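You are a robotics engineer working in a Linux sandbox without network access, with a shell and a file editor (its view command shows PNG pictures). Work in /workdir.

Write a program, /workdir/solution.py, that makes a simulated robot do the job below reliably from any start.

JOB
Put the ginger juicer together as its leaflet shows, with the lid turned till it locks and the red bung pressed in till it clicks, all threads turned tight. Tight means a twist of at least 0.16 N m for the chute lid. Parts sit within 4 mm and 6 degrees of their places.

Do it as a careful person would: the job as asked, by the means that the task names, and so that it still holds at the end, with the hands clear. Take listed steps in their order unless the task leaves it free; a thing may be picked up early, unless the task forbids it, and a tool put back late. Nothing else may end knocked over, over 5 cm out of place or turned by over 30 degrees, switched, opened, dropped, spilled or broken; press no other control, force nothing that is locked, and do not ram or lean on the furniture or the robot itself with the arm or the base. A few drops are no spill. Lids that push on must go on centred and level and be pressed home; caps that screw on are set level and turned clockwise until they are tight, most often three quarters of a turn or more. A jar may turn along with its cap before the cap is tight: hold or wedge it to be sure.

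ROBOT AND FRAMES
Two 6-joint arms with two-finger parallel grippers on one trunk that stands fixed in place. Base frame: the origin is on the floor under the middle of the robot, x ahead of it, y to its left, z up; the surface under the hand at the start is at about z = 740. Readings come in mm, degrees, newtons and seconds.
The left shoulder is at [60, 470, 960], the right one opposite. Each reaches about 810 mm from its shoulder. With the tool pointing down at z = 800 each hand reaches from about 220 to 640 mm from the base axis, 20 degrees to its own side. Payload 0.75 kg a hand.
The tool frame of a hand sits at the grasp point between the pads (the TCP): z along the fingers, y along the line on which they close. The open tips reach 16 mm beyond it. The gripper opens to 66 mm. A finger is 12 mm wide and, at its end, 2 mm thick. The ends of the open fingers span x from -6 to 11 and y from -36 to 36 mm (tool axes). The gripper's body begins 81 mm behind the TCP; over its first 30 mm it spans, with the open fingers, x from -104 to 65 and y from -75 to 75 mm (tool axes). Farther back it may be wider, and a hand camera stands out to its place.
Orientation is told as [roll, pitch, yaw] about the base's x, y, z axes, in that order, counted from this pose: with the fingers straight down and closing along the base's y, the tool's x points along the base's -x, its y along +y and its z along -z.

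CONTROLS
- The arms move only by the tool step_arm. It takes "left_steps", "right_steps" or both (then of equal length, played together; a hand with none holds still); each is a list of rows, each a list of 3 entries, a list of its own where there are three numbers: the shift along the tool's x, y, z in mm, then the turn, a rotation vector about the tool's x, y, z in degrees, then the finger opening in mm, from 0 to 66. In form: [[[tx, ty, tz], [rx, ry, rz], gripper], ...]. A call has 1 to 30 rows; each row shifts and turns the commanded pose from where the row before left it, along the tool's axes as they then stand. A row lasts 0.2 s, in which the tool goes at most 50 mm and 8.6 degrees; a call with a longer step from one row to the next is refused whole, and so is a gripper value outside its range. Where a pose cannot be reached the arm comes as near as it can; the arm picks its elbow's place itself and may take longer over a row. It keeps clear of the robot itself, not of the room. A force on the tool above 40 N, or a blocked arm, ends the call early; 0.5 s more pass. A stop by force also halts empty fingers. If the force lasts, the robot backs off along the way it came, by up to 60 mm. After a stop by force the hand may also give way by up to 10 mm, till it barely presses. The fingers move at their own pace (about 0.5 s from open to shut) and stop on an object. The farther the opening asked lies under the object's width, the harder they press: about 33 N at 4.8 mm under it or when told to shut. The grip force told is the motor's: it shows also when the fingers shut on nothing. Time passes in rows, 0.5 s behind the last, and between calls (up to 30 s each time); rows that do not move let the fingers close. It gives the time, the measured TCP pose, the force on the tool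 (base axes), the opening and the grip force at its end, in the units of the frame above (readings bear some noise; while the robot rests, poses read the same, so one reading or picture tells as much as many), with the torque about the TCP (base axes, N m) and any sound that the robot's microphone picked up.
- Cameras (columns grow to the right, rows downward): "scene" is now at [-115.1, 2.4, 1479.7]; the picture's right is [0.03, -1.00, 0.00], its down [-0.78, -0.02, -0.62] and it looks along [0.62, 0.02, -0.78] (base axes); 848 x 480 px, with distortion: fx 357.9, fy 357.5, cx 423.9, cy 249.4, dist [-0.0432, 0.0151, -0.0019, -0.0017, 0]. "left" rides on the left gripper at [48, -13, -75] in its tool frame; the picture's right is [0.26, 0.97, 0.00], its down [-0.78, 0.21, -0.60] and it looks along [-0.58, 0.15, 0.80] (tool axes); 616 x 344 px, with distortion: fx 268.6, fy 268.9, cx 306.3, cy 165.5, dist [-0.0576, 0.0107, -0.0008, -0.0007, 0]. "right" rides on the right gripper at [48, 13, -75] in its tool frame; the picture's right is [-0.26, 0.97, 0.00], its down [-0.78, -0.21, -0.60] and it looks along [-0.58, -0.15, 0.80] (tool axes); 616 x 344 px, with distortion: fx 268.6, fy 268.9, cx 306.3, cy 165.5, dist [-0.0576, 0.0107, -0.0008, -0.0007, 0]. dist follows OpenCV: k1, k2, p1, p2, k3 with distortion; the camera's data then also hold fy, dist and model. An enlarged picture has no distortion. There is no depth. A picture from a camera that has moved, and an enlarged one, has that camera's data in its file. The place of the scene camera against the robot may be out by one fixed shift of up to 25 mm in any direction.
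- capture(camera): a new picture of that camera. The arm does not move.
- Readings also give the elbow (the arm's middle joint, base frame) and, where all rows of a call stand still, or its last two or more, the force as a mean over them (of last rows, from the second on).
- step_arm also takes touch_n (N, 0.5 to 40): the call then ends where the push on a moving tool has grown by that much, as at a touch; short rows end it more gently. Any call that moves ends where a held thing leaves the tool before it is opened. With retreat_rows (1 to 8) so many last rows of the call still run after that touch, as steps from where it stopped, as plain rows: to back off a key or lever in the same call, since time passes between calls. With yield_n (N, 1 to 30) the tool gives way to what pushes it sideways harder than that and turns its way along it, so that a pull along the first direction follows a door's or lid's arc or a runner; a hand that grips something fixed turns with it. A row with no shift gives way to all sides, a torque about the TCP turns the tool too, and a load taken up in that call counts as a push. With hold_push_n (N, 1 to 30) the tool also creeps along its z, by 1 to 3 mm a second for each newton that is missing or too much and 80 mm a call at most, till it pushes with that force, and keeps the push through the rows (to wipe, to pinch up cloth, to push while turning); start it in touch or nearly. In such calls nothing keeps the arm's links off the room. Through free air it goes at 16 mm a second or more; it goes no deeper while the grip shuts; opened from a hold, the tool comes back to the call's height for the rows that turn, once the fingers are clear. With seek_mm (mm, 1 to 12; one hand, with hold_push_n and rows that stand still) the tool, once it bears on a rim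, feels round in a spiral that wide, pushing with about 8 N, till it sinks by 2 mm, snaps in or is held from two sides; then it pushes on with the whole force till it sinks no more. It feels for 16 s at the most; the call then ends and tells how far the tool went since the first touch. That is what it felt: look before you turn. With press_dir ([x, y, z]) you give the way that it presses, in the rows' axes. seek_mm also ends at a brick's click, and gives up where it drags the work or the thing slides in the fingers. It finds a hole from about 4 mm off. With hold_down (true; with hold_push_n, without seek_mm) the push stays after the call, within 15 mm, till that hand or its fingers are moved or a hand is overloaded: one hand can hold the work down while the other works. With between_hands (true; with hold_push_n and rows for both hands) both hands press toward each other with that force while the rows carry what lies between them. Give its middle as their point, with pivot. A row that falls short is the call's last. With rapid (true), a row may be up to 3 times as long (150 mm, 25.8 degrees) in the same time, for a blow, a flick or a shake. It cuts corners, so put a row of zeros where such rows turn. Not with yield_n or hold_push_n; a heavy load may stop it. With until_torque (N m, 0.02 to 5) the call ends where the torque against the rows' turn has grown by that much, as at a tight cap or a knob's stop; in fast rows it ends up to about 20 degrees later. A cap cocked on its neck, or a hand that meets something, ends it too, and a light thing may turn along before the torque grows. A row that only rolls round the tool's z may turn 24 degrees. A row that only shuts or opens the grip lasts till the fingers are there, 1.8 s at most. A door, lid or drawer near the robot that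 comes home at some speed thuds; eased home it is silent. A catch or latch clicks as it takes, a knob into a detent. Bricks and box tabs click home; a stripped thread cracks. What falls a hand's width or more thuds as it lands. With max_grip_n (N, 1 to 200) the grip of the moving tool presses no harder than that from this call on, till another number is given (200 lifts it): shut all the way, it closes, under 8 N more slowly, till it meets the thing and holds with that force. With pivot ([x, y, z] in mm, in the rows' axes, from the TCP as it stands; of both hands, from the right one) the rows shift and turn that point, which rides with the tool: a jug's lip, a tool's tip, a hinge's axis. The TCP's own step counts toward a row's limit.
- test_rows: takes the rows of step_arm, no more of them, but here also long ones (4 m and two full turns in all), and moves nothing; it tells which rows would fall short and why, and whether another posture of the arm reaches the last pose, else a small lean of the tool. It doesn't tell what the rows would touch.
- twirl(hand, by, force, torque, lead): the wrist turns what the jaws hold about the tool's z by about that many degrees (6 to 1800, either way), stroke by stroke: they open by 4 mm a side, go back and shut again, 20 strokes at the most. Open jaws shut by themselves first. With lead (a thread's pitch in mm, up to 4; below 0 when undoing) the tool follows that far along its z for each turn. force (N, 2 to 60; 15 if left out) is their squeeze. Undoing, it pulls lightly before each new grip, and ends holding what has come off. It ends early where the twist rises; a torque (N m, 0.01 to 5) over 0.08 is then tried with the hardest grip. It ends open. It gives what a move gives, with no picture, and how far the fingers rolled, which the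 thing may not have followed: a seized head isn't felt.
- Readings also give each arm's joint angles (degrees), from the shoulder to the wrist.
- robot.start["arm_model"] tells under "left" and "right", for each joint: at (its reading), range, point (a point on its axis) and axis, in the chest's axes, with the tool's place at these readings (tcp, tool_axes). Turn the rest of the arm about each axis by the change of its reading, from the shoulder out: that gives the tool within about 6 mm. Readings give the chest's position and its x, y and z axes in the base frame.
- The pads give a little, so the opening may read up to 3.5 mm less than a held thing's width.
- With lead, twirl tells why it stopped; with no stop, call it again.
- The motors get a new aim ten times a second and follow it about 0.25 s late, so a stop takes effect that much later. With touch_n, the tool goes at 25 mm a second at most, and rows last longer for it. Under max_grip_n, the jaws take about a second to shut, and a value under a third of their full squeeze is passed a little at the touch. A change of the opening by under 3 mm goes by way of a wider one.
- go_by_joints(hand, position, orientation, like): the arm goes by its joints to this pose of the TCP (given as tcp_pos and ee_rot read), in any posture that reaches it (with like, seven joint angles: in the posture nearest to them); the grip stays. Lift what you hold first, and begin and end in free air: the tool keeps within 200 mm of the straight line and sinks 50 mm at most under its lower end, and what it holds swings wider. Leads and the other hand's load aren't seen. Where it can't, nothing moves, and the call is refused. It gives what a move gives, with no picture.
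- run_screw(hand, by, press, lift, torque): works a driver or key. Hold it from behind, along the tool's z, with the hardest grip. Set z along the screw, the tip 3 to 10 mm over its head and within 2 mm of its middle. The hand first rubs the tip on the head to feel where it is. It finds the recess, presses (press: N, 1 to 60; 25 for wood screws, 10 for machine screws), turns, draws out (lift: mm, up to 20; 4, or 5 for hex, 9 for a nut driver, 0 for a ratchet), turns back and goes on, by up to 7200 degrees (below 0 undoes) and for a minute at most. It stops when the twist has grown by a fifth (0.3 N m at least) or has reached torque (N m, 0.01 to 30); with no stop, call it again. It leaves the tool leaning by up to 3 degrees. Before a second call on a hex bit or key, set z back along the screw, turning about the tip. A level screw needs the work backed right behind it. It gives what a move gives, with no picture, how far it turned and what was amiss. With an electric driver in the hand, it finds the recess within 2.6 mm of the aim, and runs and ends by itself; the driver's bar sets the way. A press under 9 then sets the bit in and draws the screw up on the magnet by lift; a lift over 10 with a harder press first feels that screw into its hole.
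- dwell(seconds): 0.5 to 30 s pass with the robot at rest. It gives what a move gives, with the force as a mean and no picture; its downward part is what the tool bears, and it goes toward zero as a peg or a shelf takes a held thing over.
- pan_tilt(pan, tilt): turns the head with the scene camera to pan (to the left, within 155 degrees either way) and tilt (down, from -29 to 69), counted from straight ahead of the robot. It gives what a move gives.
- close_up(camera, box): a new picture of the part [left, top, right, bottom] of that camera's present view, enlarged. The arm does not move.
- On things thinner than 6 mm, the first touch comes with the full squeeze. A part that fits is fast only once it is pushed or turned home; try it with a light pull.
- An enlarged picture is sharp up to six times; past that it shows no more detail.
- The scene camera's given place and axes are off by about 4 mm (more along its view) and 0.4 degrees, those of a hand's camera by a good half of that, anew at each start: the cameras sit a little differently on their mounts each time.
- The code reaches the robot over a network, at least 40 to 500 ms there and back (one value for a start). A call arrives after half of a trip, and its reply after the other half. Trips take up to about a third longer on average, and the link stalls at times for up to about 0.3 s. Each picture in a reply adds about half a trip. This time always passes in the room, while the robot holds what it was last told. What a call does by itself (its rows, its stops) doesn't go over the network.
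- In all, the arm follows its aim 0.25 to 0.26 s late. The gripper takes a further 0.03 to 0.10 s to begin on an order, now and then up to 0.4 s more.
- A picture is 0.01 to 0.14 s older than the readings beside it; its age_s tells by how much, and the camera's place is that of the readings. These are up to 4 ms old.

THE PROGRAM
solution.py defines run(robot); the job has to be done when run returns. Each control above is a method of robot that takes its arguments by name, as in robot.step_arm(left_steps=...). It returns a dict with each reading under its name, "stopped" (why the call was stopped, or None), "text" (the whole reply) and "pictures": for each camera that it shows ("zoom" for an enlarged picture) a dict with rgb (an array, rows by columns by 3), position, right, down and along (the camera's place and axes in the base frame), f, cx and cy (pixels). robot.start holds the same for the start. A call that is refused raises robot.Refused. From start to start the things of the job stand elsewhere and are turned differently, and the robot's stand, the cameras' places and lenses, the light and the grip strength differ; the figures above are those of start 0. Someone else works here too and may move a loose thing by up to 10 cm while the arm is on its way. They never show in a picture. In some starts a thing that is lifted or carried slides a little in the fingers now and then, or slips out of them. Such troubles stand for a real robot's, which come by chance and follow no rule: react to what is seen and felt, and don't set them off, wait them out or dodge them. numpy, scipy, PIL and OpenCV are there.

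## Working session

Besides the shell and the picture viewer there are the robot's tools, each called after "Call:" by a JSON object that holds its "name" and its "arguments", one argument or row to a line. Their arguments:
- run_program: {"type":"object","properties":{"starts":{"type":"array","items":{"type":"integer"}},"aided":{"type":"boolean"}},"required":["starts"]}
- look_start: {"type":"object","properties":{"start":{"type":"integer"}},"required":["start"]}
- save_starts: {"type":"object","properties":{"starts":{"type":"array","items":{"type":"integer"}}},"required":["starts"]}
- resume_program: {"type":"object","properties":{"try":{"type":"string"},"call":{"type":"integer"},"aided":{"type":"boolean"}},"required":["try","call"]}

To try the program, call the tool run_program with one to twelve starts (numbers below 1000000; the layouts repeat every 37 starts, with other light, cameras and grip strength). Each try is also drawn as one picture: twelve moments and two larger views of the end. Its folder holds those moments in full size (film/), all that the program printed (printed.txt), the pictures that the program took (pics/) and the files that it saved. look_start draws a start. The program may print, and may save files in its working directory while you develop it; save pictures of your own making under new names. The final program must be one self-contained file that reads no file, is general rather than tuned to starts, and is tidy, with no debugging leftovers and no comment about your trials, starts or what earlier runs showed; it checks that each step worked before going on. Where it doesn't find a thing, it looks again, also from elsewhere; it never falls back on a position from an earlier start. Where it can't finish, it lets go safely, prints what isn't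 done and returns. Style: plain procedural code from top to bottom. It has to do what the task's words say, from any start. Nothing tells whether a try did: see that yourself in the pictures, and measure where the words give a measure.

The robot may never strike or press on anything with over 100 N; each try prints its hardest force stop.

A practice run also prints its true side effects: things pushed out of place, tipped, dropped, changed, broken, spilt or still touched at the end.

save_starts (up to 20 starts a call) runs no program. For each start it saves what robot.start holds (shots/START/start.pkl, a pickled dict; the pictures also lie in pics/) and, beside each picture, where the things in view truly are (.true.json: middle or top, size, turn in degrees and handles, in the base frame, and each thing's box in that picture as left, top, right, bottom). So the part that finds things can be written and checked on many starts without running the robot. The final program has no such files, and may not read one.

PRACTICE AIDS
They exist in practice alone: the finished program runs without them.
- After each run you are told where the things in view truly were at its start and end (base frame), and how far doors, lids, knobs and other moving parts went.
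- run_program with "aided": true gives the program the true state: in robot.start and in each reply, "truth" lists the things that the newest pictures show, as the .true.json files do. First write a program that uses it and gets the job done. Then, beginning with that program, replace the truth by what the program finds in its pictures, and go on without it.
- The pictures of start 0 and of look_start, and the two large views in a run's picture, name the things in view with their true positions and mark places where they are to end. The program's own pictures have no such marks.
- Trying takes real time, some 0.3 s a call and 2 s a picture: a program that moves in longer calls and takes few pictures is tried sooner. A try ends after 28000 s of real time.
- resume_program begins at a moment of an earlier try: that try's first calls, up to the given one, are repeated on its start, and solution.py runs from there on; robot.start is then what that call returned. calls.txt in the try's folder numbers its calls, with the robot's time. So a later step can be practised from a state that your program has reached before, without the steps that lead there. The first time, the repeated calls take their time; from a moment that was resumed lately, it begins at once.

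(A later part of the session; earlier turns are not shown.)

```bash
cd /workdir; cat src/40_arm.py src/50_motion.py src/55_routes.py src/60_looking.py
```

```text
# ---------------------------------------------------------------- the arms

HANDS = ('left', 'right')
TOOL_DOWN = np.diag([-1.0, 1.0, -1.0])
SHOULDER = {'left': np.array([60.0, 470.0, 960.0]), 'right': np.array([60.0, -470.0, 960.0])}
UPPER_ARM, FOREARM, HAND_LENGTH, CRANK = 305.9, 300.0, 199.8, 11.31
JOINT_LOW = np.array([-150.0, -95.0, 24.0, -165.0, 14.0, -169.0])
JOINT_HIGH = np.array([150.0, 67.0, 165.0, 165.0, 122.0, 169.0])


def about_y(degrees):
    c, s = np.cos(np.radians(degrees)), np.sin(np.radians(degrees))
    return np.array([[c, 0, s], [0, 1, 0], [-s, 0, c]])


def about_z(degrees):
    c, s = np.cos(np.radians(degrees)), np.sin(np.radians(degrees))
    return np.array([[c, -s, 0], [s, c, 0], [0, 0, 1]])


def links(hand, q):
    """Frames of the upper arm, the forearm, the wrist and the tool; z runs along each."""
    upper = frame(SHOULDER[hand], about_z(q[0]) @ about_y(q[1] + CRANK))
    fore = frame(upper[:3, 3] + UPPER_ARM * upper[:3, 2], about_z(q[0]) @ about_y(q[1] + q[2]) @ about_z(q[3]))
    wrist = frame(fore[:3, 3] + FOREARM * fore[:3, 2], fore[:3, :3] @ about_y(q[4]))
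    return upper, fore, wrist, frame(wrist[:3, 3] + HAND_LENGTH * wrist[:3, 2], wrist[:3, :3] @ about_z(q[5]))


def tool_at(hand, q):
    return links(hand, q)[3]


def joints_for(hand, T, slack=0.0):
    """Joint angles that put the tool at T, well inside their ranges and away from a straight wrist; or None."""
    x, y, z = T[:3, 3] - HAND_LENGTH * T[:3, 2] - SHOULDER[hand]
    bend = (x * x + y * y + z * z - UPPER_ARM ** 2 - FOREARM ** 2) / (2 * UPPER_ARM * FOREARM)
    if abs(bend) >= 1:
        return None
    bend = np.arccos(bend)
    lean = np.arctan2(np.hypot(x, y), z) - np.arctan2(FOREARM * np.sin(bend), UPPER_ARM + FOREARM * np.cos(bend))
    azimuth = np.degrees(np.arctan2(y, x))
    W = (about_z(azimuth) @ about_y(np.degrees(lean + bend))).T @ T[:3, :3]
    q = np.r_[azimuth, np.degrees(lean) - CRANK, np.degrees(bend) + CRANK,
              np.degrees([np.arctan2(W[1, 2], W[0, 2]), np.arccos(np.clip(W[2, 2], -1, 1)), np.arctan2(W[2, 1], -W[2, 0])])]
    return q if (q > JOINT_LOW - slack).all() and (q < JOINT_HIGH + slack).all() else None


def jacobian(hand, q):
    """How the tool shifts (mm) and turns (degrees) for a degree of each joint."""
    upper, fore, wrist, tool = links(hand, q)
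    axes = np.array([UP, upper[:3, 1], upper[:3, 1], fore[:3, 2], wrist[:3, 1], tool[:3, 2]])
    centres = np.array([upper[:3, 3], upper[:3, 3], fore[:3, 3], wrist[:3, 3], wrist[:3, 3], tool[:3, 3]])
    return np.vstack([np.radians(np.cross(axes, tool[:3, 3] - centres)).T, axes.T])


def read_pose(reply, hand):
    R = Rotation.from_euler('xyz', reply[hand + '_ee_rot'], degrees=True).as_matrix()
    return frame(reply[hand + '_tcp_pos'], R @ TOOL_DOWN)



# ---------------------------------------------------------------- where a hand truly is

SAG = np.array([0.0, 0.15, 0.15, 0.4, 0.4, 0.0])
STICTION = np.array([0.11, 0.05, 0.08, 0.17, 0.19, 0.17])
LOAD_STICTION = np.array([0.0, 0.1, 0.1, 0.0, 0.0, 0.0])
ROOM_PIVOT = np.array([450.0, 0.0, 800.0])
OFFSET, FLEX, TOOL, ROOM, LOCAL = slice(0, 6), slice(6, 12), slice(12, 18), slice(18, 24), slice(24, 30)
ERROR_PRIOR = np.r_[0.8, 0.8, 1.0, 1.5, 1.5, 1.5, 0, 0.08, 0.08, 0.5, 0.5, 0, 3, 3, 3, 1.2, 1.2, 1.2,
                    11, 11, 3, 0.4, 0.4, 0.6, 0.9, 0.9, 0.9, 0.3, 0.3, 0.3]


def weight_torques(hand, q):
    """What the arm's own weight puts on each joint (N m)."""
    upper, fore, wrist, tool = links(hand, q)
    at_wrist = 7.8 * (tool[:3, 3] - 10 * tool[:3, 0] - 110 * tool[:3, 2] - wrist[:3, 3])
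    at_elbow = at_wrist + (7.8 * FOREARM + 7.4 * 170) * fore[:3, 2]
    at_shoulder = at_elbow + (15.2 * UPPER_ARM + 7.8 * 200) * upper[:3, 2]
    pairs = ((upper[:3, 1], at_shoulder), (upper[:3, 1], at_elbow), (fore[:3, 2], at_wrist), (wrist[:3, 1], at_wrist))
    return np.array([0.0] + [axis[1] * moment[0] - axis[0] * moment[1] for axis, moment in pairs] + [0.0]) / 1000


def new_arm(reply, hand):
    q = joints_for(hand, read_pose(reply, hand), 200)
    return dict(hand=hand, q=q, aim=q - SAG * weight_torques(hand, q), trim=np.zeros(6), opening=WIDEST,
                width=reply[hand + '_width'], error=np.zeros(30), doubt=np.diag(ERROR_PRIOR ** 2), oriented=False,
                held=None, grasp=None, grip=None, exit=None)


def true_pose(arm, q=None):
    """Where the fingers are in the room when the joints read q."""
    q, e = arm['q'] if q is None else q, arm['error']
    T = tool_at(arm['hand'], q + e[OFFSET] + e[FLEX] * weight_torques(arm['hand'], q)) @ twist(e[TOOL], np.zeros(3))
    T = twist(e[ROOM], ROOM_PIVOT) @ T
    return twist(e[LOCAL], T[:3, 3]) @ T


def joints_to(arm, T, slack=0.0):
    """The joint readings at which the fingers truly are at T, or None."""
    e = arm['error']
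    T = inverse(twist(e[ROOM], ROOM_PIVOT)) @ twist(-e[LOCAL], T[:3, 3]) @ T @ inverse(twist(e[TOOL], np.zeros(3)))
    q = joints_for(arm['hand'], T, 30)
    if q is None:
        return None
    q = q - e[OFFSET] - e[FLEX] * weight_torques(arm['hand'], q)
    return q if (q > JOINT_LOW - slack).all() and (q < JOINT_HIGH + slack).all() else None


def error_effects(arm):
    """How the true pose shifts and turns with each entry of the arm's error."""
    J, T = jacobian(arm['hand'], arm['q']), tool_at(arm['hand'], arm['q'])
    room = np.eye(6)
    room[:3, 3:] = np.radians(np.cross(np.eye(3), T[:3, 3] - ROOM_PIVOT)).T
    return np.hstack([J, J * weight_torques(arm['hand'], arm['q']), np.kron(np.eye(2), T[:3, :3]), room, np.eye(6)])


def learn_error(arm, shift, remaining):
    """Take in that a picture put the hand off by this shift, with this uncertainty left."""
    H = error_effects(arm)
    before = H @ arm['doubt'] @ H.T
    gain = arm['doubt'] @ H.T @ np.linalg.inv(before)
    arm['error'] = arm['error'] + gain @ shift
    arm['doubt'] = arm['doubt'] - gain @ (before - remaining) @ gain.T


def take_readings(arm, T):
    """Note a new reading of the tool. The local part of the error fades as the arm moves on."""
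    q = joints_for(arm['hand'], T, 200)
    if q is None:
        return
    kept = np.ones(30)
    kept[LOCAL] = 0.985 * np.exp(-np.linalg.norm(q - arm['q']) / 40)
    arm['q'], arm['error'], arm['trim'] = q, arm['error'] * kept, arm['trim'] * kept[LOCAL]
    arm['doubt'] = arm['doubt'] * np.outer(kept, kept) + np.diag((1 - kept ** 2) * ERROR_PRIOR ** 2)


# ---------------------------------------------------------------- moving an arm

class Trouble(Exception):
    """A step did not go as planned."""


def note_reply(job, arm, reply, aim):
    job['sounds'] += [line for line in reply['text'].splitlines() if line.startswith('heard')]
    if 'out of reach' in reply['text']:
        reply['stopped'] = reply['stopped'] or 'out of reach'
    take_readings(arm, read_pose(reply, arm['hand']))
    arm['width'], arm['joints'] = reply[arm['hand'] + '_width'], list(reply[arm['hand'] + '_joint angles'])
    arm['aim'] = aim_for(arm, arm['q'], 0) if reply['stopped'] else aim
    if arm['held']:
        job['things'][arm['held']]['T'] = true_pose(arm) @ inverse(arm['grasp'])


def aim_for(arm, q, way):
    """What to ask of the joints so that they come to rest at q, each arriving from the side given by way."""
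    load = weight_torques(arm['hand'], q)
    return q - SAG * load + (STICTION + LOAD_STICTION * np.abs(load)) * way + arm['trim']


def send(job, arm, aims, **options):
    """Drive the joints' aim through these points, one row each."""
    hand = arm['hand']
    poses = [tool_at(hand, arm['aim'])]
    for goal in (tool_at(hand, q) for q in aims):
        start, step = poses[-1], inverse(poses[-1]) @ goal
        count = 1 + int(max(np.linalg.norm(step[:3, 3]) / 48, np.linalg.norm(turn_of(step[:3, :3])) / 8.3))
        poses += [between(start, goal, (k + 1) / count) for k in range(count)]
    steps = [inverse(a) @ b for a, b in zip(poses, poses[1:])]
    rows = [[step[:3, 3].tolist(), turn_of(step[:3, :3]).tolist(), float(arm['opening'])] for step in steps]
    for first in range(0, len(rows), 30):
        reply = job['robot'].step_arm(**{hand + '_steps': rows[first:first + 30]}, **options)
        note_reply(job, arm, reply, aims[-1])
        if reply['stopped']:
            break
    return reply


def drive(job, arm, path, **options):
    """Move through these joint readings."""
    aims, behind, way = [], arm['q'], np.zeros(6)
    for q in path:
        ahead = np.abs(q - behind) > 0.1
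        way, behind = np.where(ahead, np.sign(q - behind), way), np.where(ahead, q, behind)
        aims.append(aim_for(arm, q, way))
    return send(job, arm, aims, **options)


def nudge(job, arm, T, free=True):
    """A short and exact move to T. In free air, what it misses by is trimmed off the moves that follow."""
    q = joints_to(arm, T, 5)
    if q is None or np.abs(q - arm['q']).max() > 25:
        raise Trouble('a pose is out of reach')
    way = np.sign(q - arm['q']) * np.clip(np.abs(q - arm['q']) / 0.12, 0, 1)
    aim = aim_for(arm, q, way)
    asked = tool_at(arm['hand'], aim)
    try:
        reply = job['robot'].go_by_joints(
            hand=arm['hand'], position=asked[:3, 3].tolist(), like=arm['joints'],
            orientation=Rotation.from_matrix(asked[:3, :3] @ TOOL_DOWN).as_euler('xyz', degrees=True).tolist())
        note_reply(job, arm, reply, aim)
    except job['robot'].Refused as e:  # dev
        say('REFUSED', e)  # dev
        reply = send(job, arm, [aim])  # dev
    except job['robot'].Refused:
        reply = send(job, arm, [aim])
    if free and not reply['stopped']:
        arm['trim'] = np.clip(arm['trim'] + 0.35 * (q - arm['q']), -0.8, 0.8)
    return reply


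def glide(job, arm, T, pace=8.0, **options):
    """Move the fingers along a straight line to T, by about so many mm a row."""
    start = true_pose(arm)
    length = max(np.linalg.norm(T[:3, 3] - start[:3, 3]), 4 * np.linalg.norm(turn_of(T[:3, :3] @ start[:3, :3].T)))
    count = int(length / pace) + 1
    path = [joints_to(arm, between(start, T, (k + 1) / count), 5) for k in range(count)]
    if any(q is None for q in path) or np.abs(np.diff([arm['q']] + path, axis=0)).max() > 25:
        raise Trouble('a straight move is out of reach')
    return drive(job, arm, path, **options)


def miss(arm, T, point):
    """By how much a point that rides with the tool misses where it would be with the tool at T."""
    return apply(true_pose(arm), point) - apply(T, point)


def settle(job, arm, T, point=PAD, within=0.9, weights=(1, 1, 0.5)):
    """Go to T and correct till the point is there, as far as the sticky joints let it."""
    if np.linalg.norm(miss(arm, T, point)) > 12:
        glide(job, arm, T)
    for attempt in range(8):
        if np.linalg.norm(miss(arm, T, point) * weights) < within * (1 + 0.1 * attempt):
            break
        nudge(job, arm, T)
        say('  nudge', miss(arm, T, point), arm['trim'])  # dev


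def set_fingers(job, arm, opening, **options):
    arm['opening'] = float(np.clip(opening, 0, WIDEST))
    return send(job, arm, [arm['aim']], **options)


def raised(T, by, direction=UP):
    return frame(T[:3, 3] + by * direction, T[:3, :3])


# ---------------------------------------------------------------- keeping clear

def ground_under(job, points):
    inside = np.abs(apply(inverse(job['things']['board']['T']), points)[..., :2]) < BOARD_HALF + 2
    return np.where(points[..., 0] < DECK_X, DECK_Z, np.where(inside.all(-1), BOARD_Z, TABLE_Z))


def finger_bodies(T, width, shapes):
    return [dict(shape=shapes[side], T=T @ frame([0, side * width / 2, 0])) for side in (-1, 1)]


def arm_bodies(arm):
    """The fingers, the palm, the forearm and the upper arm, where they are now."""
    T = true_pose(arm)
    upper, fore, _, _ = links(arm['hand'], arm['q'])
    off = T @ inverse(tool_at(arm['hand'], arm['q']))
    return finger_bodies(T, arm['width'], FINGER_SCREENS) + [
        dict(shape=PALM, T=T), dict(shape=LIMB, T=off @ fore), dict(shape=LIMB, T=off @ upper)]


def surface(bodies):
    return np.vstack([apply(body['T'], body['shape']['skin'][:, :3]) for body in bodies])


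def others_than(job, name):
    return [thing for other, thing in job['things'].items() if other not in (name, 'board')]


def obstacles(job, without, more=()):
    """The surfaces of all things but one, ready for distance queries."""
    return cKDTree(surface(others_than(job, without) + list(more)))


def other_arm(job, arm):
    return job['arms'][HANDS[arm['hand'] == 'left']]


def clearance(job, tree, points, far=45.0):
    points = points[points[:, 2] < tree.maxes[2] + far]
    if not len(points):
        return far
    nearest = tree.query(points, distance_upper_bound=far)[0].min()
    return float(min(far, nearest, (points[:, 2] - ground_under(job, points)).min()))


@functools.lru_cache(64)
def hand_points(width):
    """Surface points in the tool's frame: of the finger ends, and of the rest of the hand."""
    return (surface(finger_bodies(np.eye(4), width, FINGER_ENDS)),
            surface(finger_bodies(np.eye(4), width, FINGER_ROOTS) + [dict(shape=PALM, T=np.eye(4))]))


def forearm_points(hand, q):
    return apply(links(hand, q)[1], LIMB['skin'][:, :3])


def lifted_to(arm, q, height):
    """The same hand pose at a greater height, drawn back towards the shoulder as far as that needs."""
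    T = true_pose(arm, q)
    if height <= T[2, 3]:
        return q
    back = unit((SHOULDER[arm['hand']] - T[:3, 3]) * [1, 1, 0])
    for retreat in np.arange(0, 160, 15):
        high = joints_to(arm, raised(raised(T, height - T[2, 3]), retreat, back), 4)
        if high is not None and np.abs(high - q).max() < 90:
            return high
    return q


def rows_through(hand, corners, pace=30.0):
    """Joint readings, one for each row, along straight stretches in joint space; slower at the corners."""
    path = []
    for a, b in zip(corners, corners[1:]):
        if np.abs(b - a).max() < 0.01:
            continue
        poses = [tool_at(hand, a + (b - a) * s) for s in np.linspace(0, 1, 13)]
        longest = max(max(np.linalg.norm(B[:3, 3] - A[:3, 3]) / pace, np.linalg.norm(turn_of(B[:3, :3] @ A[:3, :3].T)) / 6.5)
                      for A, B in zip(poses, poses[1:]))
        weights = np.r_[0.4, np.ones(int(12 * longest)), 0.6, 0.3]
        path += [a + (b - a) * s for s in np.cumsum(weights) / weights.sum()]
    return path or [corners[-1]]


def route(job, arm, goal):
    """Corners of a way to the goal that keeps clear, and by how much it falls short of the clearance wanted."""
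    tree = obstacles(job, arm['held'], arm_bodies(other_arm(job, arm)))
    points = np.vstack(hand_points(max(arm['opening'], arm['width'])))
    if arm['held']:
        points = np.vstack([points, apply(inverse(arm['grasp']), SHAPES[arm['held']]['skin'][::3, :3])])

    def room_at(q):
        return clearance(job, tree, np.vstack([apply(true_pose(arm, q), points), forearm_points(arm['hand'], q)]))

    ends = [(true_pose(arm, q)[:3, 3], max(room_at(q), 1.0)) for q in (arm['q'], goal)]
    ways = []
    for height in (0, 850, 890, 930, 970, 1010, 1060, 1120, 1180):
        corners = [arm['q'], lifted_to(arm, arm['q'], height), lifted_to(arm, goal, height), goal]
        shortfall = 0.0
        for q in rows_through(arm['hand'], corners, 20.0):
            place = true_pose(arm, q)[:3, 3]
            wanted = min(32.0, *[0.7 * room + 0.2 * np.linalg.norm(place - end) for end, room in ends])
            shortfall = max(shortfall, 1 - room_at(q) / wanted)
            if ways and shortfall >= min(way[1] for way in ways):
                break
        ways.append((corners, shortfall))
        if shortfall <= 0:
            break
    return min(ways, key=lambda way: way[1])


def travel(job, arm, goal):
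    """Go through free air to these joint readings."""
    if goal is None:
        raise Trouble('a pose is out of reach')
    corners, shortfall = route(job, arm, goal)
    if shortfall > 0.6:
        raise Trouble('there is no clear way')
    reply = drive(job, arm, rows_through(arm['hand'], corners))
    if reply['stopped']:
        raise Trouble('a move was stopped: %s' % reply['stopped'])


def rest_for(arm):
    """Joints that keep the arm out of the head camera's view and out of the other arm's way."""
    rest = joints_for(arm['hand'], frame([215, np.sign(SHOULDER[arm['hand']][1]) * 520, 1120], TOOL_DOWN))
    rest[5] = np.clip(arm['q'][5], -150, 150)
    return rest


def park(job, arm):
    if np.abs(rest_for(arm) - arm['q']).max() > 4:
        travel(job, arm, rest_for(arm))


# ---------------------------------------------------------------- looking with a hand's camera

def calibrate_camera(arm, reply):
    """Find where the camera sits on the hand, from the outline of the fingers in its picture."""
    view = view_of(reply['pictures'][arm['hand']])
    view['T'] = arm['nominal'] = inverse(read_pose(reply, arm['hand'])) @ view['T']
    fit([view], finger_bodies(np.eye(4), arm['width'], FINGER_ENDS), [freedom([view], view['T'][:3, 3], 2.3, 0.2)], guesses=60)
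    arm['camera'], arm['views'] = view['T'], [view]


def hand_view(job, arm):
    view = view_of(job['robot'].capture(camera=arm['hand'])['pictures'][arm['hand']])
    take_readings(arm, view['T'] @ inverse(arm['nominal']))
    T = true_pose(arm)
    view['T'], view['screens'] = T @ arm['camera'], finger_bodies(T, arm['width'], FINGER_SCREENS)
    if arm['held']:
        job['things'][arm['held']]['T'] = T @ inverse(arm['grasp'])
    return view


def middle_of(thing):
    return apply(thing['T'], thing['shape']['middle'])


def carried_by(job, name):
    """A thing and all the mounted parts that ride on it."""
    return [name] + [n for rider in job['mounted'] if PARTS[rider]['into'] == name for n in carried_by(job, rider)]


def under(name):
    """The things that a mounted part rides on, each with how far it may have slid since the last look (mm)."""
    into = PARTS[name]['into']
    return {'base': 0.3} if into == 'base' else {into: 0.9 if into == 'bowl' else 0.4, **under(into)}


def play(job, name, mm):
    """The freedom of a thing that may be off by about so many mm, staying on what it rests on."""
    thing = job['things'][name]
    members = [job['things'][n] for n in carried_by(job, name)]
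    degrees = np.degrees(mm / thing['shape']['reach'])
    spin = degrees if name in ('base', 'bowl', 'auger') else 0.01
    if name in job['mounted'] or thing['T'][2, 2] > 0.9995:
        lean = min(0.5 * mm, 0.4) if name in job['mounted'] else 0.02
        return freedom(members, thing['T'][:3, 3], [mm, mm, lean], [lean, lean, spin], thing['T'][:3, :3])
    return freedom(members, middle_of(thing), mm, [degrees, degrees, spin], thing['T'][:3, :3])


def scene_view(job, centre, size):
    """An enlarged picture from the head's camera that spans about so many mm around a point."""
    wide = job['scene']
    pixel, depth = project(wide, centre)
    height, width = wide['image'].shape[:2]
    half = np.clip(size * wide['f'][0] / depth[0] / height, 1 / 6, 1) * np.array([width, height]) / 2
    middle = np.clip(pixel[0], half, [width, height] - half)
    view = view_of(job['robot'].close_up(camera='scene', box=np.r_[middle - half, middle + half].tolist())['pictures']['zoom'])
    view['T'] = job['scene shift'] @ view['T']
    view['screens'] = [body for arm in job['arms'].values() for body in arm_bodies(arm)]
    return view


def in_view(view, thing):
    pixels, depth = project(view, middle_of(thing))
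    margin = -view['f'][0] * thing['shape']['reach'] / max(depth[0], 30)
    return bool(in_picture(view, pixels, depth, margin)[0] and depth[0] < 1.6 * view['f'][0])


def fit_held(job, arm, view):
    """Find how the held part sits between the fingers; gives the freedom that it is left with."""
    thing, T = job['things'][arm['held']], true_pose(arm)
    start, tries = thing['T'], []
    for mm, degrees, guesses in (([1.5, 0.8, 1.5], [2, 3, 2], 40), ([5, 2, 5], [5, 14, 10], 150)):
        thing['T'] = start
        slip = freedom([thing], apply(T, PAD), mm, degrees, T[:3, :3])
        share = fit([view], [thing], [slip], guesses=guesses)[0][0]
        tries.append((share - 0.04 * len(tries), thing['T'], slip))
        if share > 0.9:
            break
    _, thing['T'], slip = max(tries, key=lambda t: t[0])
    return dict(slip, root=np.linalg.cholesky(4 * slip['doubt'] + 0.1 * np.eye(6)))


def look(job, arm, from_head=None, **loose):
    """Take a picture with the hand's camera, and one of a point from the head if asked, and correct by them the
    hand's pose, its load and the loose things (name=mm).

    Gives, for each thing in view, the share of its edges that were seen and their number.
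    """
    things = job['things']
    views = arm['views'] = [hand_view(job, arm)]
    if from_head is not None:
        views.append(scene_view(job, from_head, 190))
    slips = [fit_held(job, arm, views[0])] if arm['held'] else []
    names = [name for name, thing in things.items()
             if name in ('board', 'base', arm['held']) or (name != 'leaflet' and any(in_view(view, thing) for view in views))]
    before = {name: thing['T'] for name, thing in things.items()}
    H = error_effects(arm)
    rig = dict(members=[views[0]] + views[0]['screens'] + [things[arm['held']] for _ in slips], pivot=true_pose(arm)[:3, 3],
               root=np.linalg.cholesky(H @ arm['doubt'] @ H.T))
    freedoms = [rig] + slips + [play(job, name, mm) for name, mm in loose.items() if name in names]
    guesses = int(np.clip(25 * np.abs(rig['root'][:3]).max() + 15 * max(loose.values(), default=0), 30, 250))
    seen = dict(zip(names, fit(views, [things[name] for name in names], freedoms, guesses=guesses)))
    standing = np.array([seen[name] for name in names if name != arm['held']])
    seen['all'] = (standing[:, 0] @ standing[:, 1] / max(standing[:, 1].sum(), 1), int(standing[:, 1].sum()))
    if seen['all'][0] > 0.45 and seen['all'][1] > 30:
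        learn_error(arm, rig['shift'], rig['doubt'])
    else:
        for name, T in before.items():
            things[name]['T'] = T
    if arm['held']:
        arm['grasp'] = inverse(things[arm['held']]['T']) @ true_pose(arm)
    report_look(job, arm, views, seen, rig)  # dev
    return seen


def well_seen(seen, name, share=0.55):
    return name in seen and seen[name][0] > share and seen[name][1] >= 20


def refit(job, views, name, starts, mm, degrees):
    """Fit a part to these views from each of some poses, free in all directions, and keep what fits best."""
    thing, others, tries = job['things'][name], others_than(job, name), []
    for T in starts:
        thing['T'] = T
        loose = freedom([thing], middle_of(thing), mm, [degrees, degrees, degrees if name in YAWS else 0.01], T[:3, :3])
        share, count = fit(views, [thing], [loose], others, int(30 + 25 * mm))[0]
        tries.append((count * (share - 0.5), share, thing['T']))
    say('refit', name, [(round(a), round(b, 2), T[:3, 3].round(1), round(angle_between(T[:3, 2], UP), 1)) for a, b, T in tries])  # dev
    _, share, thing['T'] = max(tries, key=lambda entry: entry[0])
    return share
```

```bash
cd /workdir; cat src/65_survey.py src/68_finding.py
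```

```text
# ---------------------------------------------------------------- surveying the table

WORK_AREA = np.array([[190.0, -590.0, TABLE_Z], [790.0, 590.0, TABLE_Z + 110]])
MOSAIC_F = 1050.0
YAWS = {'base': range(0, 360, 10), 'bowl': range(0, 360, 12), 'leaflet': range(-24, 25, 4), 'auger': range(0, 360, 90)}


def table_view(job):
    """One sharp view of the whole table, joined from enlarged pictures of the head's camera."""
    wide = job['scene']
    corners = np.stack(np.meshgrid(*WORK_AREA.T), -1).reshape(-1, 3)
    size = np.array(wide['image'].shape[1::-1])
    pixels = np.clip(project(wide, corners)[0], 0, size)
    low, high, tile = pixels.min(0), pixels.max(0), size / 3.0
    columns, rows = (np.linspace(a, b - t, int(np.ceil((b - a - 14) / (t - 14)))) for a, b, t in zip(low, high, tile))
    flat = dict(wide, f=np.full(2, MOSAIC_F), c=np.zeros(2), dist=np.zeros(5))
    pixels = project(flat, corners)[0]
    flat['c'], size = -pixels.min(0), np.ptp(pixels, axis=0).astype(int)
    total = np.zeros((size[1], size[0], 4), np.float32)
    for left, top in [(left, top) for top in rows for left in columns]:
        reply = job['robot'].close_up(camera='scene', box=[left, top, left + tile[0], top + tile[1]])
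        piece = view_of(reply['pictures']['zoom'])
        scale = flat['f'] / piece['f']
        placing = np.c_[np.diag(scale), flat['c'] - PIXEL_CENTRE - scale * (piece['c'] - PIXEL_CENTRE)]
        weight = np.outer(*[np.minimum(np.arange(n), np.arange(n)[::-1]).clip(0, 20) for n in piece['image'].shape[:2]])
        layers = np.dstack([piece['image'] * weight[..., None], weight]).astype(np.float32)
        total += cv2.warpAffine(layers, placing, tuple(size.tolist()))
    flat['image'] = total[..., :3] / np.maximum(total[..., 3:], 1e-3)
    flat['screens'] = [body for arm in job['arms'].values() for body in arm_bodies(arm)]
    return flat


def pixels_at(view, layer, points):
    """What a layer of the view holds where these points show, and whether they do show."""
    pixels, depth = project(view, points.reshape(-1, 3))
    shown = in_picture(view, pixels, depth)
    column, row = np.where(shown[:, None], pixels + 0.5, 0).astype(int).T
    return layer[row, column].reshape(points.shape[:-1] + layer.shape[2:]), shown.reshape(points.shape[:-1])


def ground_grid(pitch):
    axes = [np.arange(low, high, pitch) for low, high in WORK_AREA.T[:2]]
    return np.stack(np.meshgrid(*axes, [BOARD_Z], indexing='ij'), -1)[:, :, 0]


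def find_board(job, view):
    """Find the wooden board on the white table, and by its known size the height and lean of the head's camera."""
    grid, options = ground_grid(4.0), []
    middle = grid.mean((0, 1))
    inner, outer = (tuple(((BOARD_HALF + band) / 2).astype(int).tolist()) for band in (0, 24))
    for yaw in np.arange(-15, 15.1, 1.5):
        places = middle + (grid - middle) @ about_z(-yaw)
        colour = pixels_at(view, view['image'], places)[0] + 6
        warmth = np.log(colour[..., 0] / colour[..., 2])
        wood = (np.abs(warmth - np.percentile(warmth, 20) - 0.44) < 0.22).astype(np.float32)
        merit = 2 * cv2.boxFilter(wood, -1, inner, normalize=False) - 1.5 * cv2.boxFilter(wood, -1, outer, normalize=False)
        options.append((merit.max(), frame(places.reshape(-1, 3)[merit.argmax()] - 12 * UP, about_z(yaw - 90))))
    board, before = dict(shape=SHAPES['board'], T=max(options, key=lambda option: option[0])[1]), view['T']
    for mm, degrees in ((12, 1.0), (2, 0.3)):
        share = fit([view], [board], [freedom([view], view['T'][:3, 3], [0.01, 0.01, mm], [0.4, 0.4, 0.01]),
                                      freedom([board], board['T'][:3, 3], [mm, mm, 0.01], [0.01, 0.01, degrees])], guesses=200)[0][0]
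    if share < 0.4:
        raise Trouble('the board is not to be seen')
    job['things']['board'], job['scene shift'] = board, view['T'] @ inverse(before)
    job['scene']['T'] = view['T']


# Brightness, redness and yellowness of each material against the board's wood (logarithms), and how much they vary.
TONES = {'wood': ((-0.1, 0.04, 0.0), (0.3, 0.08, 0.09)), 'white': ((-0.02, -0.11, -0.24), (0.35, 0.07, 0.08)),
         'grey': ((-0.33, -0.09, -0.23), (0.22, 0.07, 0.08)), 'steel': ((-0.2, -0.07, -0.18), (0.4, 0.1, 0.12)),
         'clear': ((-0.29, -0.13, -0.24), (0.18, 0.07, 0.07)), 'mesh': ((-0.4, 0.0, -0.08), (0.25, 0.11, 0.16)),
         'dark': ((-1.35, -0.04, -0.18), (0.6, 0.13, 0.17)), 'green': ((-0.38, -0.6, 0.38), (0.5, 0.22, 0.22)),
         'red': ((-0.8, 0.8, -0.06), (0.4, 0.25, 0.17)), 'orange': ((-0.38, 0.38, 0.52), (0.35, 0.16, 0.3)),
         'brown': ((-0.9, 0.28, 0.17), (0.3, 0.13, 0.19))}
TONES['fork'] = TONES['dark']


def read_materials(job, view):
    """Add to a view how much each pixel looks like each material, and how near it is to an edge of each direction."""
    smooth = cv2.GaussianBlur(view['image'], (0, 0), 0.8) + 6
    grid = ground_grid(12.0).reshape(-1, 3)
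    colour, shown = pixels_at(view, smooth, grid[ground_under(job, grid) == BOARD_Z])
    if shown.sum() < 20:
        raise Trouble('the board is not to be seen')
    colour = colour[shown]
    warmth = np.log(colour[:, 0] / colour[:, 2])
    wood = np.median(colour[colour[:, 1] * warmth.clip(0, 0.5) >= np.median(colour[:, 1] * warmth.clip(0, 0.5))], axis=0)
    tone = np.log(smooth / wood) @ np.float32([[0, 1, 0], [1, -1, 1], [0, 0, -1]])
    layers = [np.exp(-0.5 * (((tone - np.float32(mean)) / np.float32(spread)) ** 2).sum(2)) for mean, spread in TONES.values()]
    across, down = (cv2.Sobel(smooth, -1, *order, scale=0.25) for order in ((1, 0), (0, 1)))
    slopes = [np.linalg.norm(across * np.float32(np.cos(a)) + down * np.float32(np.sin(a)), axis=2)
              for a in np.arange(DIRECTIONS) * np.pi / DIRECTIONS]
    steepest = np.max(slopes, axis=0) + 1e-3
    power = np.maximum(steepest / np.sqrt(0.4 + smooth.mean(2) / 200) - 5, 0)
    for slope in slopes:
        edge = power / (power + 14) * np.clip((slope / steepest - 0.75) / 0.2, 0, 1)
        layers.append(cv2.GaussianBlur(cv2.dilate(edge, np.ones((3, 3))), (0, 0), 1.5))
    view['layers'] = np.dstack(layers)


def covered_by(view, bodies):
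    """Which pixels these bodies cover."""
    mask = np.zeros(view['image'].shape[:2], np.uint8)
    for body in bodies:
        for solid in body['shape']['solids']:
            pixels, depth = project(view, apply(body['T'], solid['skin'][:, :3]))
            if depth.min() > 20:
                cv2.fillConvexPoly(mask, cv2.convexHull(pixels.round().astype(np.int32)), 1)
    return mask > 0


def visible_skin(view, body, others, count):
    """Some surface points of a body that face the camera, and the layers of their materials."""
    T, form = body['T'], body['shape']
    chosen = np.random.default_rng(0).permutation(len(form['skin']))[:4 * count]
    skin = form['skin'][chosen]
    points = apply(T, skin[:, :3] + 0.3 * skin[:, 3:])
    keep = (unit(view['T'][:3, 3] - points) * (skin[:, 3:] @ T[:3, :3].T)).sum(1) > 0.3
    keep[keep] = in_picture(view, *project(view, points[keep]))
    opaque = dict(form, solids=[dict(solid, colour='grey') for solid in form['solids']])
    keep[keep] = unhidden(view, points[keep], [dict(body, shape=opaque)] + others)
    return points[keep], np.array([list(TONES).index(colour) for colour in form['colours'][chosen][keep]], int)


def scan(view, layers, form, R, places):
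    """How well a shape, turned by R, matches the view's layers at each of these nearby places."""
    anchor = places.mean(0)
    body = dict(shape=form, T=frame(anchor, R))
    edges, _, normals = edges_in(dict(view, screens=[]), body, most=260)
    skin, materials = visible_skin(view, body, [], 100)
    if min(len(edges), len(skin)) < 10:
        return np.zeros(len(places))
    points, kinds = np.vstack([skin, edges]), np.r_[materials, len(TONES) + direction_of(normals)]
    pixels = project(view, points)[0]
    moves = np.stack([project(view, points + 5 * e)[0] - project(view, points - 5 * e)[0] for e in np.eye(3)]) / 10
    column, row = (np.clip(pixels[:, k].astype(np.float32) + 0.5 + (places - anchor).astype(np.float32) @ moves[..., k].astype(np.float32),
                           0, layers.shape[1 - k] - 1).astype(np.int32) for k in (0, 1))
    values = layers.ravel()[(row * layers.shape[1] + column) * layers.shape[2] + kinds]
    return values @ np.r_[balanced(materials), balanced(kinds[len(skin):])] / 2


def lying_poses(job, name, places, step=15):
    """The ways in which a part can lie or stand on its head: its turn, and its origin at each of the places."""
    points, tilts = SHAPES[name]['skin'][:, :3], np.arange(0, 181, 2)
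    level = np.c_[places[:, :2], ground_under(job, places)]
    depths = np.array([((points - points.mean(0)) @ turn([tilt, 0, 0])[2]).min() for tilt in tilts])
    for tilt in tilts[(depths == maximum_filter(depths, 15)) & (tilts > 30)]:
        for yaw in range(0, 360, step) if tilt < 170 or name == 'bowl' else (0,):
            R = about_z(yaw) @ turn([tilt, 0, 0])
            yield R, level - (R @ SHAPES[name]['middle']) * [1, 1, 0] - (points @ R[2]).min() * UP


def standing_poses(job, name, places):
    """The ways in which a thing can stand on the board or the table, or lean from the one to the other."""
    points, board = SHAPES[name]['skin'][:, :3], job['things']['board']['T']
    foot = np.hypot(*points[points[:, 2] < 3, :2].T).max() * (name in PARTS)
    local = apply(inverse(board), places)[:, :2]
    beyond = local - np.clip(local, -BOARD_HALF + 6, BOARD_HALF - 6)
    gap, side = np.linalg.norm(beyond, axis=1) - 6, np.round(np.degrees(np.arctan2(*beyond.T[::-1])) / 45) % 8
    level = np.c_[places[:, :2], np.where(gap < 1, BOARD_Z, TABLE_Z) + HOLDER_DEPTH * (name == 'bung')]
    for yaw in YAWS.get(name, (0,)):
        yield about_z(yaw), level[(gap < 1) | (gap > foot - 3)]
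        for tilt in np.degrees(np.arcsin(np.minimum(12 / foot / np.array([1.1, 1.7]), 0.5))) if foot > 10 else ():
            for k in range(8):
                R = turn(np.cross(UP, board[:3, :3] @ heading(45 * k)) * tilt) @ about_z(yaw)
                leaning = places[(side == k) & (gap > -6) & (gap < foot + 4)]
                yield R, leaning * [1, 1, 0] + (TABLE_Z + foot * np.sin(np.radians(tilt))) * UP


def likely_poses(job, view, name, others, fallen, count=5):
    """The few resting poses in which a thing matches the view best."""
    form, eye = SHAPES[name], view['T'][:3, 3]
    backdrop = [thing for thing in others if thing['shape'] is SHAPES['leaflet']]
    covered = covered_by(view, [thing for thing in others if thing['shape'] is not SHAPES['leaflet']] + view['screens'])
    covered[[0, -1]] = covered[:, [0, -1]] = True
    layers = np.where(covered[..., None], np.float32(0.2), view['layers'])
    places = ground_grid(3.5 if form['reach'] < 80 else 7.0).reshape(-1, 3)
    middles = places + form['middle'][2] * UP * (not fallen) + form['middle'] * [1, 0, -0.6] * (name == 'leaflet')
    distance = np.linalg.norm(middles - eye, axis=1)
    keep = pixels_at(view, covered, middles)[1] & (places[:, 0] > DECK_X)
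    keep[keep] = unhidden(view, middles[keep], backdrop)
    size = 2 * form['reach'] * view['f'][0] / np.median(distance[keep]) if keep.any() else 1
    colour = max(TONES, key=lambda colour: np.sum(form['colours'] == colour) * (0.01 if colour in ('white', 'mesh') else 1))
    area = cv2.boxFilter(view['layers'][..., list(TONES).index(colour)] * ~covered, -1, (int(size) + 1,) * 2)
    keep &= pixels_at(view, area, middles)[0] > 0.1 * np.mean(form['colours'] == colour)
    found = []
    for R, origins in (lying_poses if fallen else standing_poses)(job, name, places[keep]):
        cells = (origins[:, :2] // (0.17 * (eye[2] - BOARD_Z))) @ [1, 1000]
        for cell in np.unique(cells):
            scores = scan(view, layers, form, R, origins[cells == cell])
            found.append((scores.max(), frame(origins[cells == cell][scores.argmax()], R)))
    probes = form['skin'][::len(form['skin']) // 20, :3] * (1 if name in ('base', 'bowl', 'leaflet') else UP)
    chosen = []
    for score, T in sorted(found, key=lambda entry: -entry[0]):
        if all(np.linalg.norm(apply(T, probes) - apply(other, probes), axis=1).max() > 0.35 * form['reach'] for other in chosen):
            chosen.append(T)
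        if len(chosen) == count or score < 0.25:
            break
    return chosen


def likeness(view, thing, others):
    """From 0 to 1: how well the edges and colours in the view agree with a thing where it is thought to be."""
    share, count = support([view], [thing], others)[0]
    points, materials = visible_skin(view, thing, others + view['screens'], 500)
    met = pixels_at(view, view['layers'], points)[0][np.arange(len(points)), materials]
    numbers = np.bincount(materials, minlength=1)
    means = (np.bincount(materials, met, 1) + 1) / (numbers + 2)
    colour = np.exp(np.log(np.minimum(means / 0.5, 1)) @ numbers ** 0.25 / max((numbers ** 0.25).sum(), 1))
    return share * colour ** 0.6 * min(count / 40, 1)


def bring_to_rest(job, thing, eye):
    """Slide a thing along the line of sight till it just touches the board or the table."""
    board = job['things']['board']
    points = apply(thing['T'], np.vstack([thing['shape']['edges'][:, :3], thing['shape']['skin'][:, :3]]))
    points, ray = points[points[:, 2] < points[:, 2].min() + 16], unit(middle_of(thing) - eye)
    slides = np.arange(-20, 20, 0.5)
    gaps = np.array([min(gap_to(board['shape'], apply(inverse(board['T']), points + s * ray)).min(),
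                         points[:, 2].min() + s * ray[2] - TABLE_Z) for s in slides])
    thing['T'] = raised(thing['T'], slides[np.argmin(np.abs(gaps) + 0.25 * np.abs(slides))], ray)


def refine(job, view, name, T, others):
    """A thing fitted to the view from a rough pose."""
    thing, flat = dict(shape=SHAPES[name], T=T), T[2, 2] > 0.9999
    spin = {'base': 5, 'bowl': 6, 'leaflet': 3, 'auger': 40}.get(name, 0.01)
    if flat:
        mm = 2 + thing['shape']['reach'] / 60
        fit([view], [thing], [freedom([thing], T[:3, 3], [mm, mm, 0.01], [0.01, 0.01, spin])], others, 40)
        return thing
    for mm, degrees in ((3, 6), (1, 2)):
        fit([view], [thing], [freedom([thing], middle_of(thing), mm, [degrees, degrees, spin], thing['T'][:3, :3])], others, 40)
        bring_to_rest(job, thing, view['T'][:3, 3])
    return thing


def merit_of(job, view, name, thing):
    """The likeness of a candidate; none if it would lie inside something else."""
    others, points = others_than(job, name), surface([thing])[::5]
    if any(np.mean(gap_to(other['shape'], apply(inverse(other['T']), points)) < -2) > 0.05 for other in others):
        return 0.0
    return likeness(view, thing, others)


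def search(job, view, names, sure=0.68):
    """Search a view for things, first standing and then lying, and note those that are there."""
    things, candidates = job['things'], []
    for fallen in (False, True):
        for name in [name for name in names if name not in things and (name in PARTS or not fallen)]:
            t0 = time.time()  # dev
            others = others_than(job, name)
            own = [refine(job, view, name, T, others) for T in likely_poses(job, view, name, others, fallen)]
            merits = [merit_of(job, view, name, thing) for thing in own]
            candidates += [(name, thing) for thing, merit in zip(own, merits) if merit > 0.3]
            job.setdefault('cands', []).extend((name, m, t['T'], time.time() - t0) for t, m in zip(own, merits))  # dev
            if not fallen and max(merits, default=0) > (0.3 if name == 'leaflet' else sure):
                things[name] = own[np.argmax(merits)]
    while candidates:
        merits = [merit_of(job, view, name, thing) * (name not in things) for name, thing in candidates]
        name, thing = candidates[np.argmax(merits)]
        if max(merits) < 0.55:
            break
        things[name] = thing


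# ---------------------------------------------------------------- keeping track of where things are

SEARCH_ORDER = ('base', 'leaflet', 'bowl', 'lid', 'pulp cup', 'strainer', 'juice cup', 'pusher', 'cage', 'auger', 'bung',
                'sieve', 'hopper')


def loose_parts(job):
    held = [arm['held'] for arm in job['arms'].values()]
    return [name for name in PARTS if name in job['things'] and name not in job['mounted'] + held]


def add_holder(job):
    """A bung that stands upright is in its holder."""
    things = job['things']
    if 'bung' in loose_parts(job) and things['bung']['T'][2, 2] > 0.9 and not job['tries']['mount', 'bung', 'lifted']:
        things['holder'] = dict(shape=SHAPES['holder'], T=things['bung']['T'] @ frame(-HOLDER_DEPTH * UP))


def follow_juicer(job, view):
    """Find the base, with all that is mounted on it, anew in a view."""
    things = job['things']
    before, riders = things['base']['T'], [things[name] for name in job['mounted']]
    if fit([view], [things['base']] + riders, [play(job, 'base', 2.5)], others_than(job, 'base'), 60)[0][0] < 0.45:
        before = things.pop('base')['T']
        for name in job['mounted']:
            del things[name]
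        search(job, view, ['base'])
        things.setdefault('base', dict(shape=SHAPES['base'], T=before))
        for name, rider in zip(job['mounted'], riders):
            things[name] = dict(rider, T=things['base']['T'] @ inverse(before) @ rider['T'])


def survey(job):
    """Look over the table from the head: keep what still is where it was, and search for the rest."""
    things = job['things']
    view = table_view(job)
    if 'board' not in things:
        find_board(job, view)
    read_materials(job, view)
    if 'base' in things:
        follow_juicer(job, view)
    for name in loose_parts(job):
        others = others_than(job, name)
        share, count = support([view], [things[name]], others)[0]
        if count > 30 and likeness(view, things[name], others) < 0.5:
            say('gone', name, share, count)  # dev
            del things[name]
    search(job, view, SEARCH_ORDER)
    add_holder(job)
    report_survey(job, view)  # dev
    if 'base' not in things:
        raise Trouble('the base is not to be seen')


def shows(view, places, bodies):
    pixels, depth = project(view, places)
    shown = in_picture(view, pixels, depth, 0.15 * view['f'][0])
    shown[shown] = unhidden(view, places[shown], bodies)
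    return shown


def vantage(job, arm, places):
    """The joints from which a hand's camera, well above all things, sees these places best; its worth, and which it sees."""
    bodies = others_than(job, arm['held'])
    height = 90 + max(surface([body])[:, 2].max() for body in bodies if body['shape'] is not SHAPES['leaflet'])
    tree, options = obstacles(job, arm['held']), []
    for x, y in itertools.product(range(280, 641, 90), range(-450, 451, 100)):
        for azimuth, tilt in itertools.product(range(0, 360, 45), (-10, 15, 40)):
            T = frame([x, y, max(height, 990)], about_z(azimuth) @ about_y(tilt) @ TOOL_DOWN)
            q = joints_to(arm, T, -8)
            if q is not None:
                view = dict(arm['views'][0], T=T @ arm['camera'])
                worth = np.minimum(350 / np.linalg.norm(places - view['T'][:3, 3], axis=1), 1) ** 3
                options.append((worth @ shows(view, places, []), q, T, view, worth))
    best = (0.0, None, None)
    for hope, q, T, view, worth in sorted(options, key=lambda option: -option[0]):
        if hope > best[0] and clearance(job, tree, apply(T, np.vstack(hand_points(WIDEST))), 60.0) >= 60:
            shown = shows(view, places, bodies + finger_bodies(T, WIDEST, FINGER_SCREENS))
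            best = max(best, (worth @ shown, q, shown & (worth > 0.3)), key=lambda option: option[0])
    return best


def take_bearings(job, arm):
    """Learn from pictures of the table, taken high above it, how far a hand truly is from where it reads."""
    park(job, other_arm(job, arm))
    marks = [job['things'][name] for name in ['base'] + loose_parts(job)]
    places = np.vstack([surface([mark])[::60] + 8 * UP for mark in marks])
    for attempt in range(4):
        if arm['oriented']:
            return
        arm['error'], arm['doubt'], arm['opening'] = np.zeros(30), np.diag(ERROR_PRIOR ** 2), WIDEST
        chosen = places[np.random.default_rng(attempt).random(len(places)) < 0.5 ** attempt]
        travel(job, arm, vantage(job, arm, chosen)[1])
        arm['oriented'] = well_seen(look(job, arm), 'all', 0.62)
    if not arm['oriented']:
        raise Trouble('the %s hand does not find its bearings' % arm['hand'])


def hunt(job, name):
    """Look with the hands' cameras for a part, first at the places that the head does not see."""
    places = ground_grid(20.0).reshape(-1, 3) + 14 * UP
    tree = obstacles(job, None)
    places = places[(tree.query(places)[0] > 14) & (places[:, 0] > DECK_X)]
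    hidden = ~shows(job['scene'], places, others_than(job, None))
    behind = ~unhidden(job['scene'], places, [job['things'][n] for n in ('leaflet',) if n in job['things']])
    for wanted in (places[hidden & ~behind], places[~behind]):
        for _ in range(3):
            options = [(vantage(job, arm, wanted), arm) for arm in job['arms'].values()] if len(wanted) else []
            if not options or max(option[0][0] for option in options) < 1:
                break
            (_, q, shown), arm = max(options, key=lambda option: option[0][0])
            wanted = wanted[~shown]
            park(job, other_arm(job, arm))
            take_bearings(job, arm)
            travel(job, arm, q)
            if well_seen(look(job, arm), 'all', 0.45):
                read_materials(job, arm['views'][0])
                search(job, arm['views'][0], [name])
                report_survey(job, arm['views'][0])  # dev
            if name in job['things']:
                return add_holder(job)
    raise Trouble('the %s is nowhere to be seen' % name)
```

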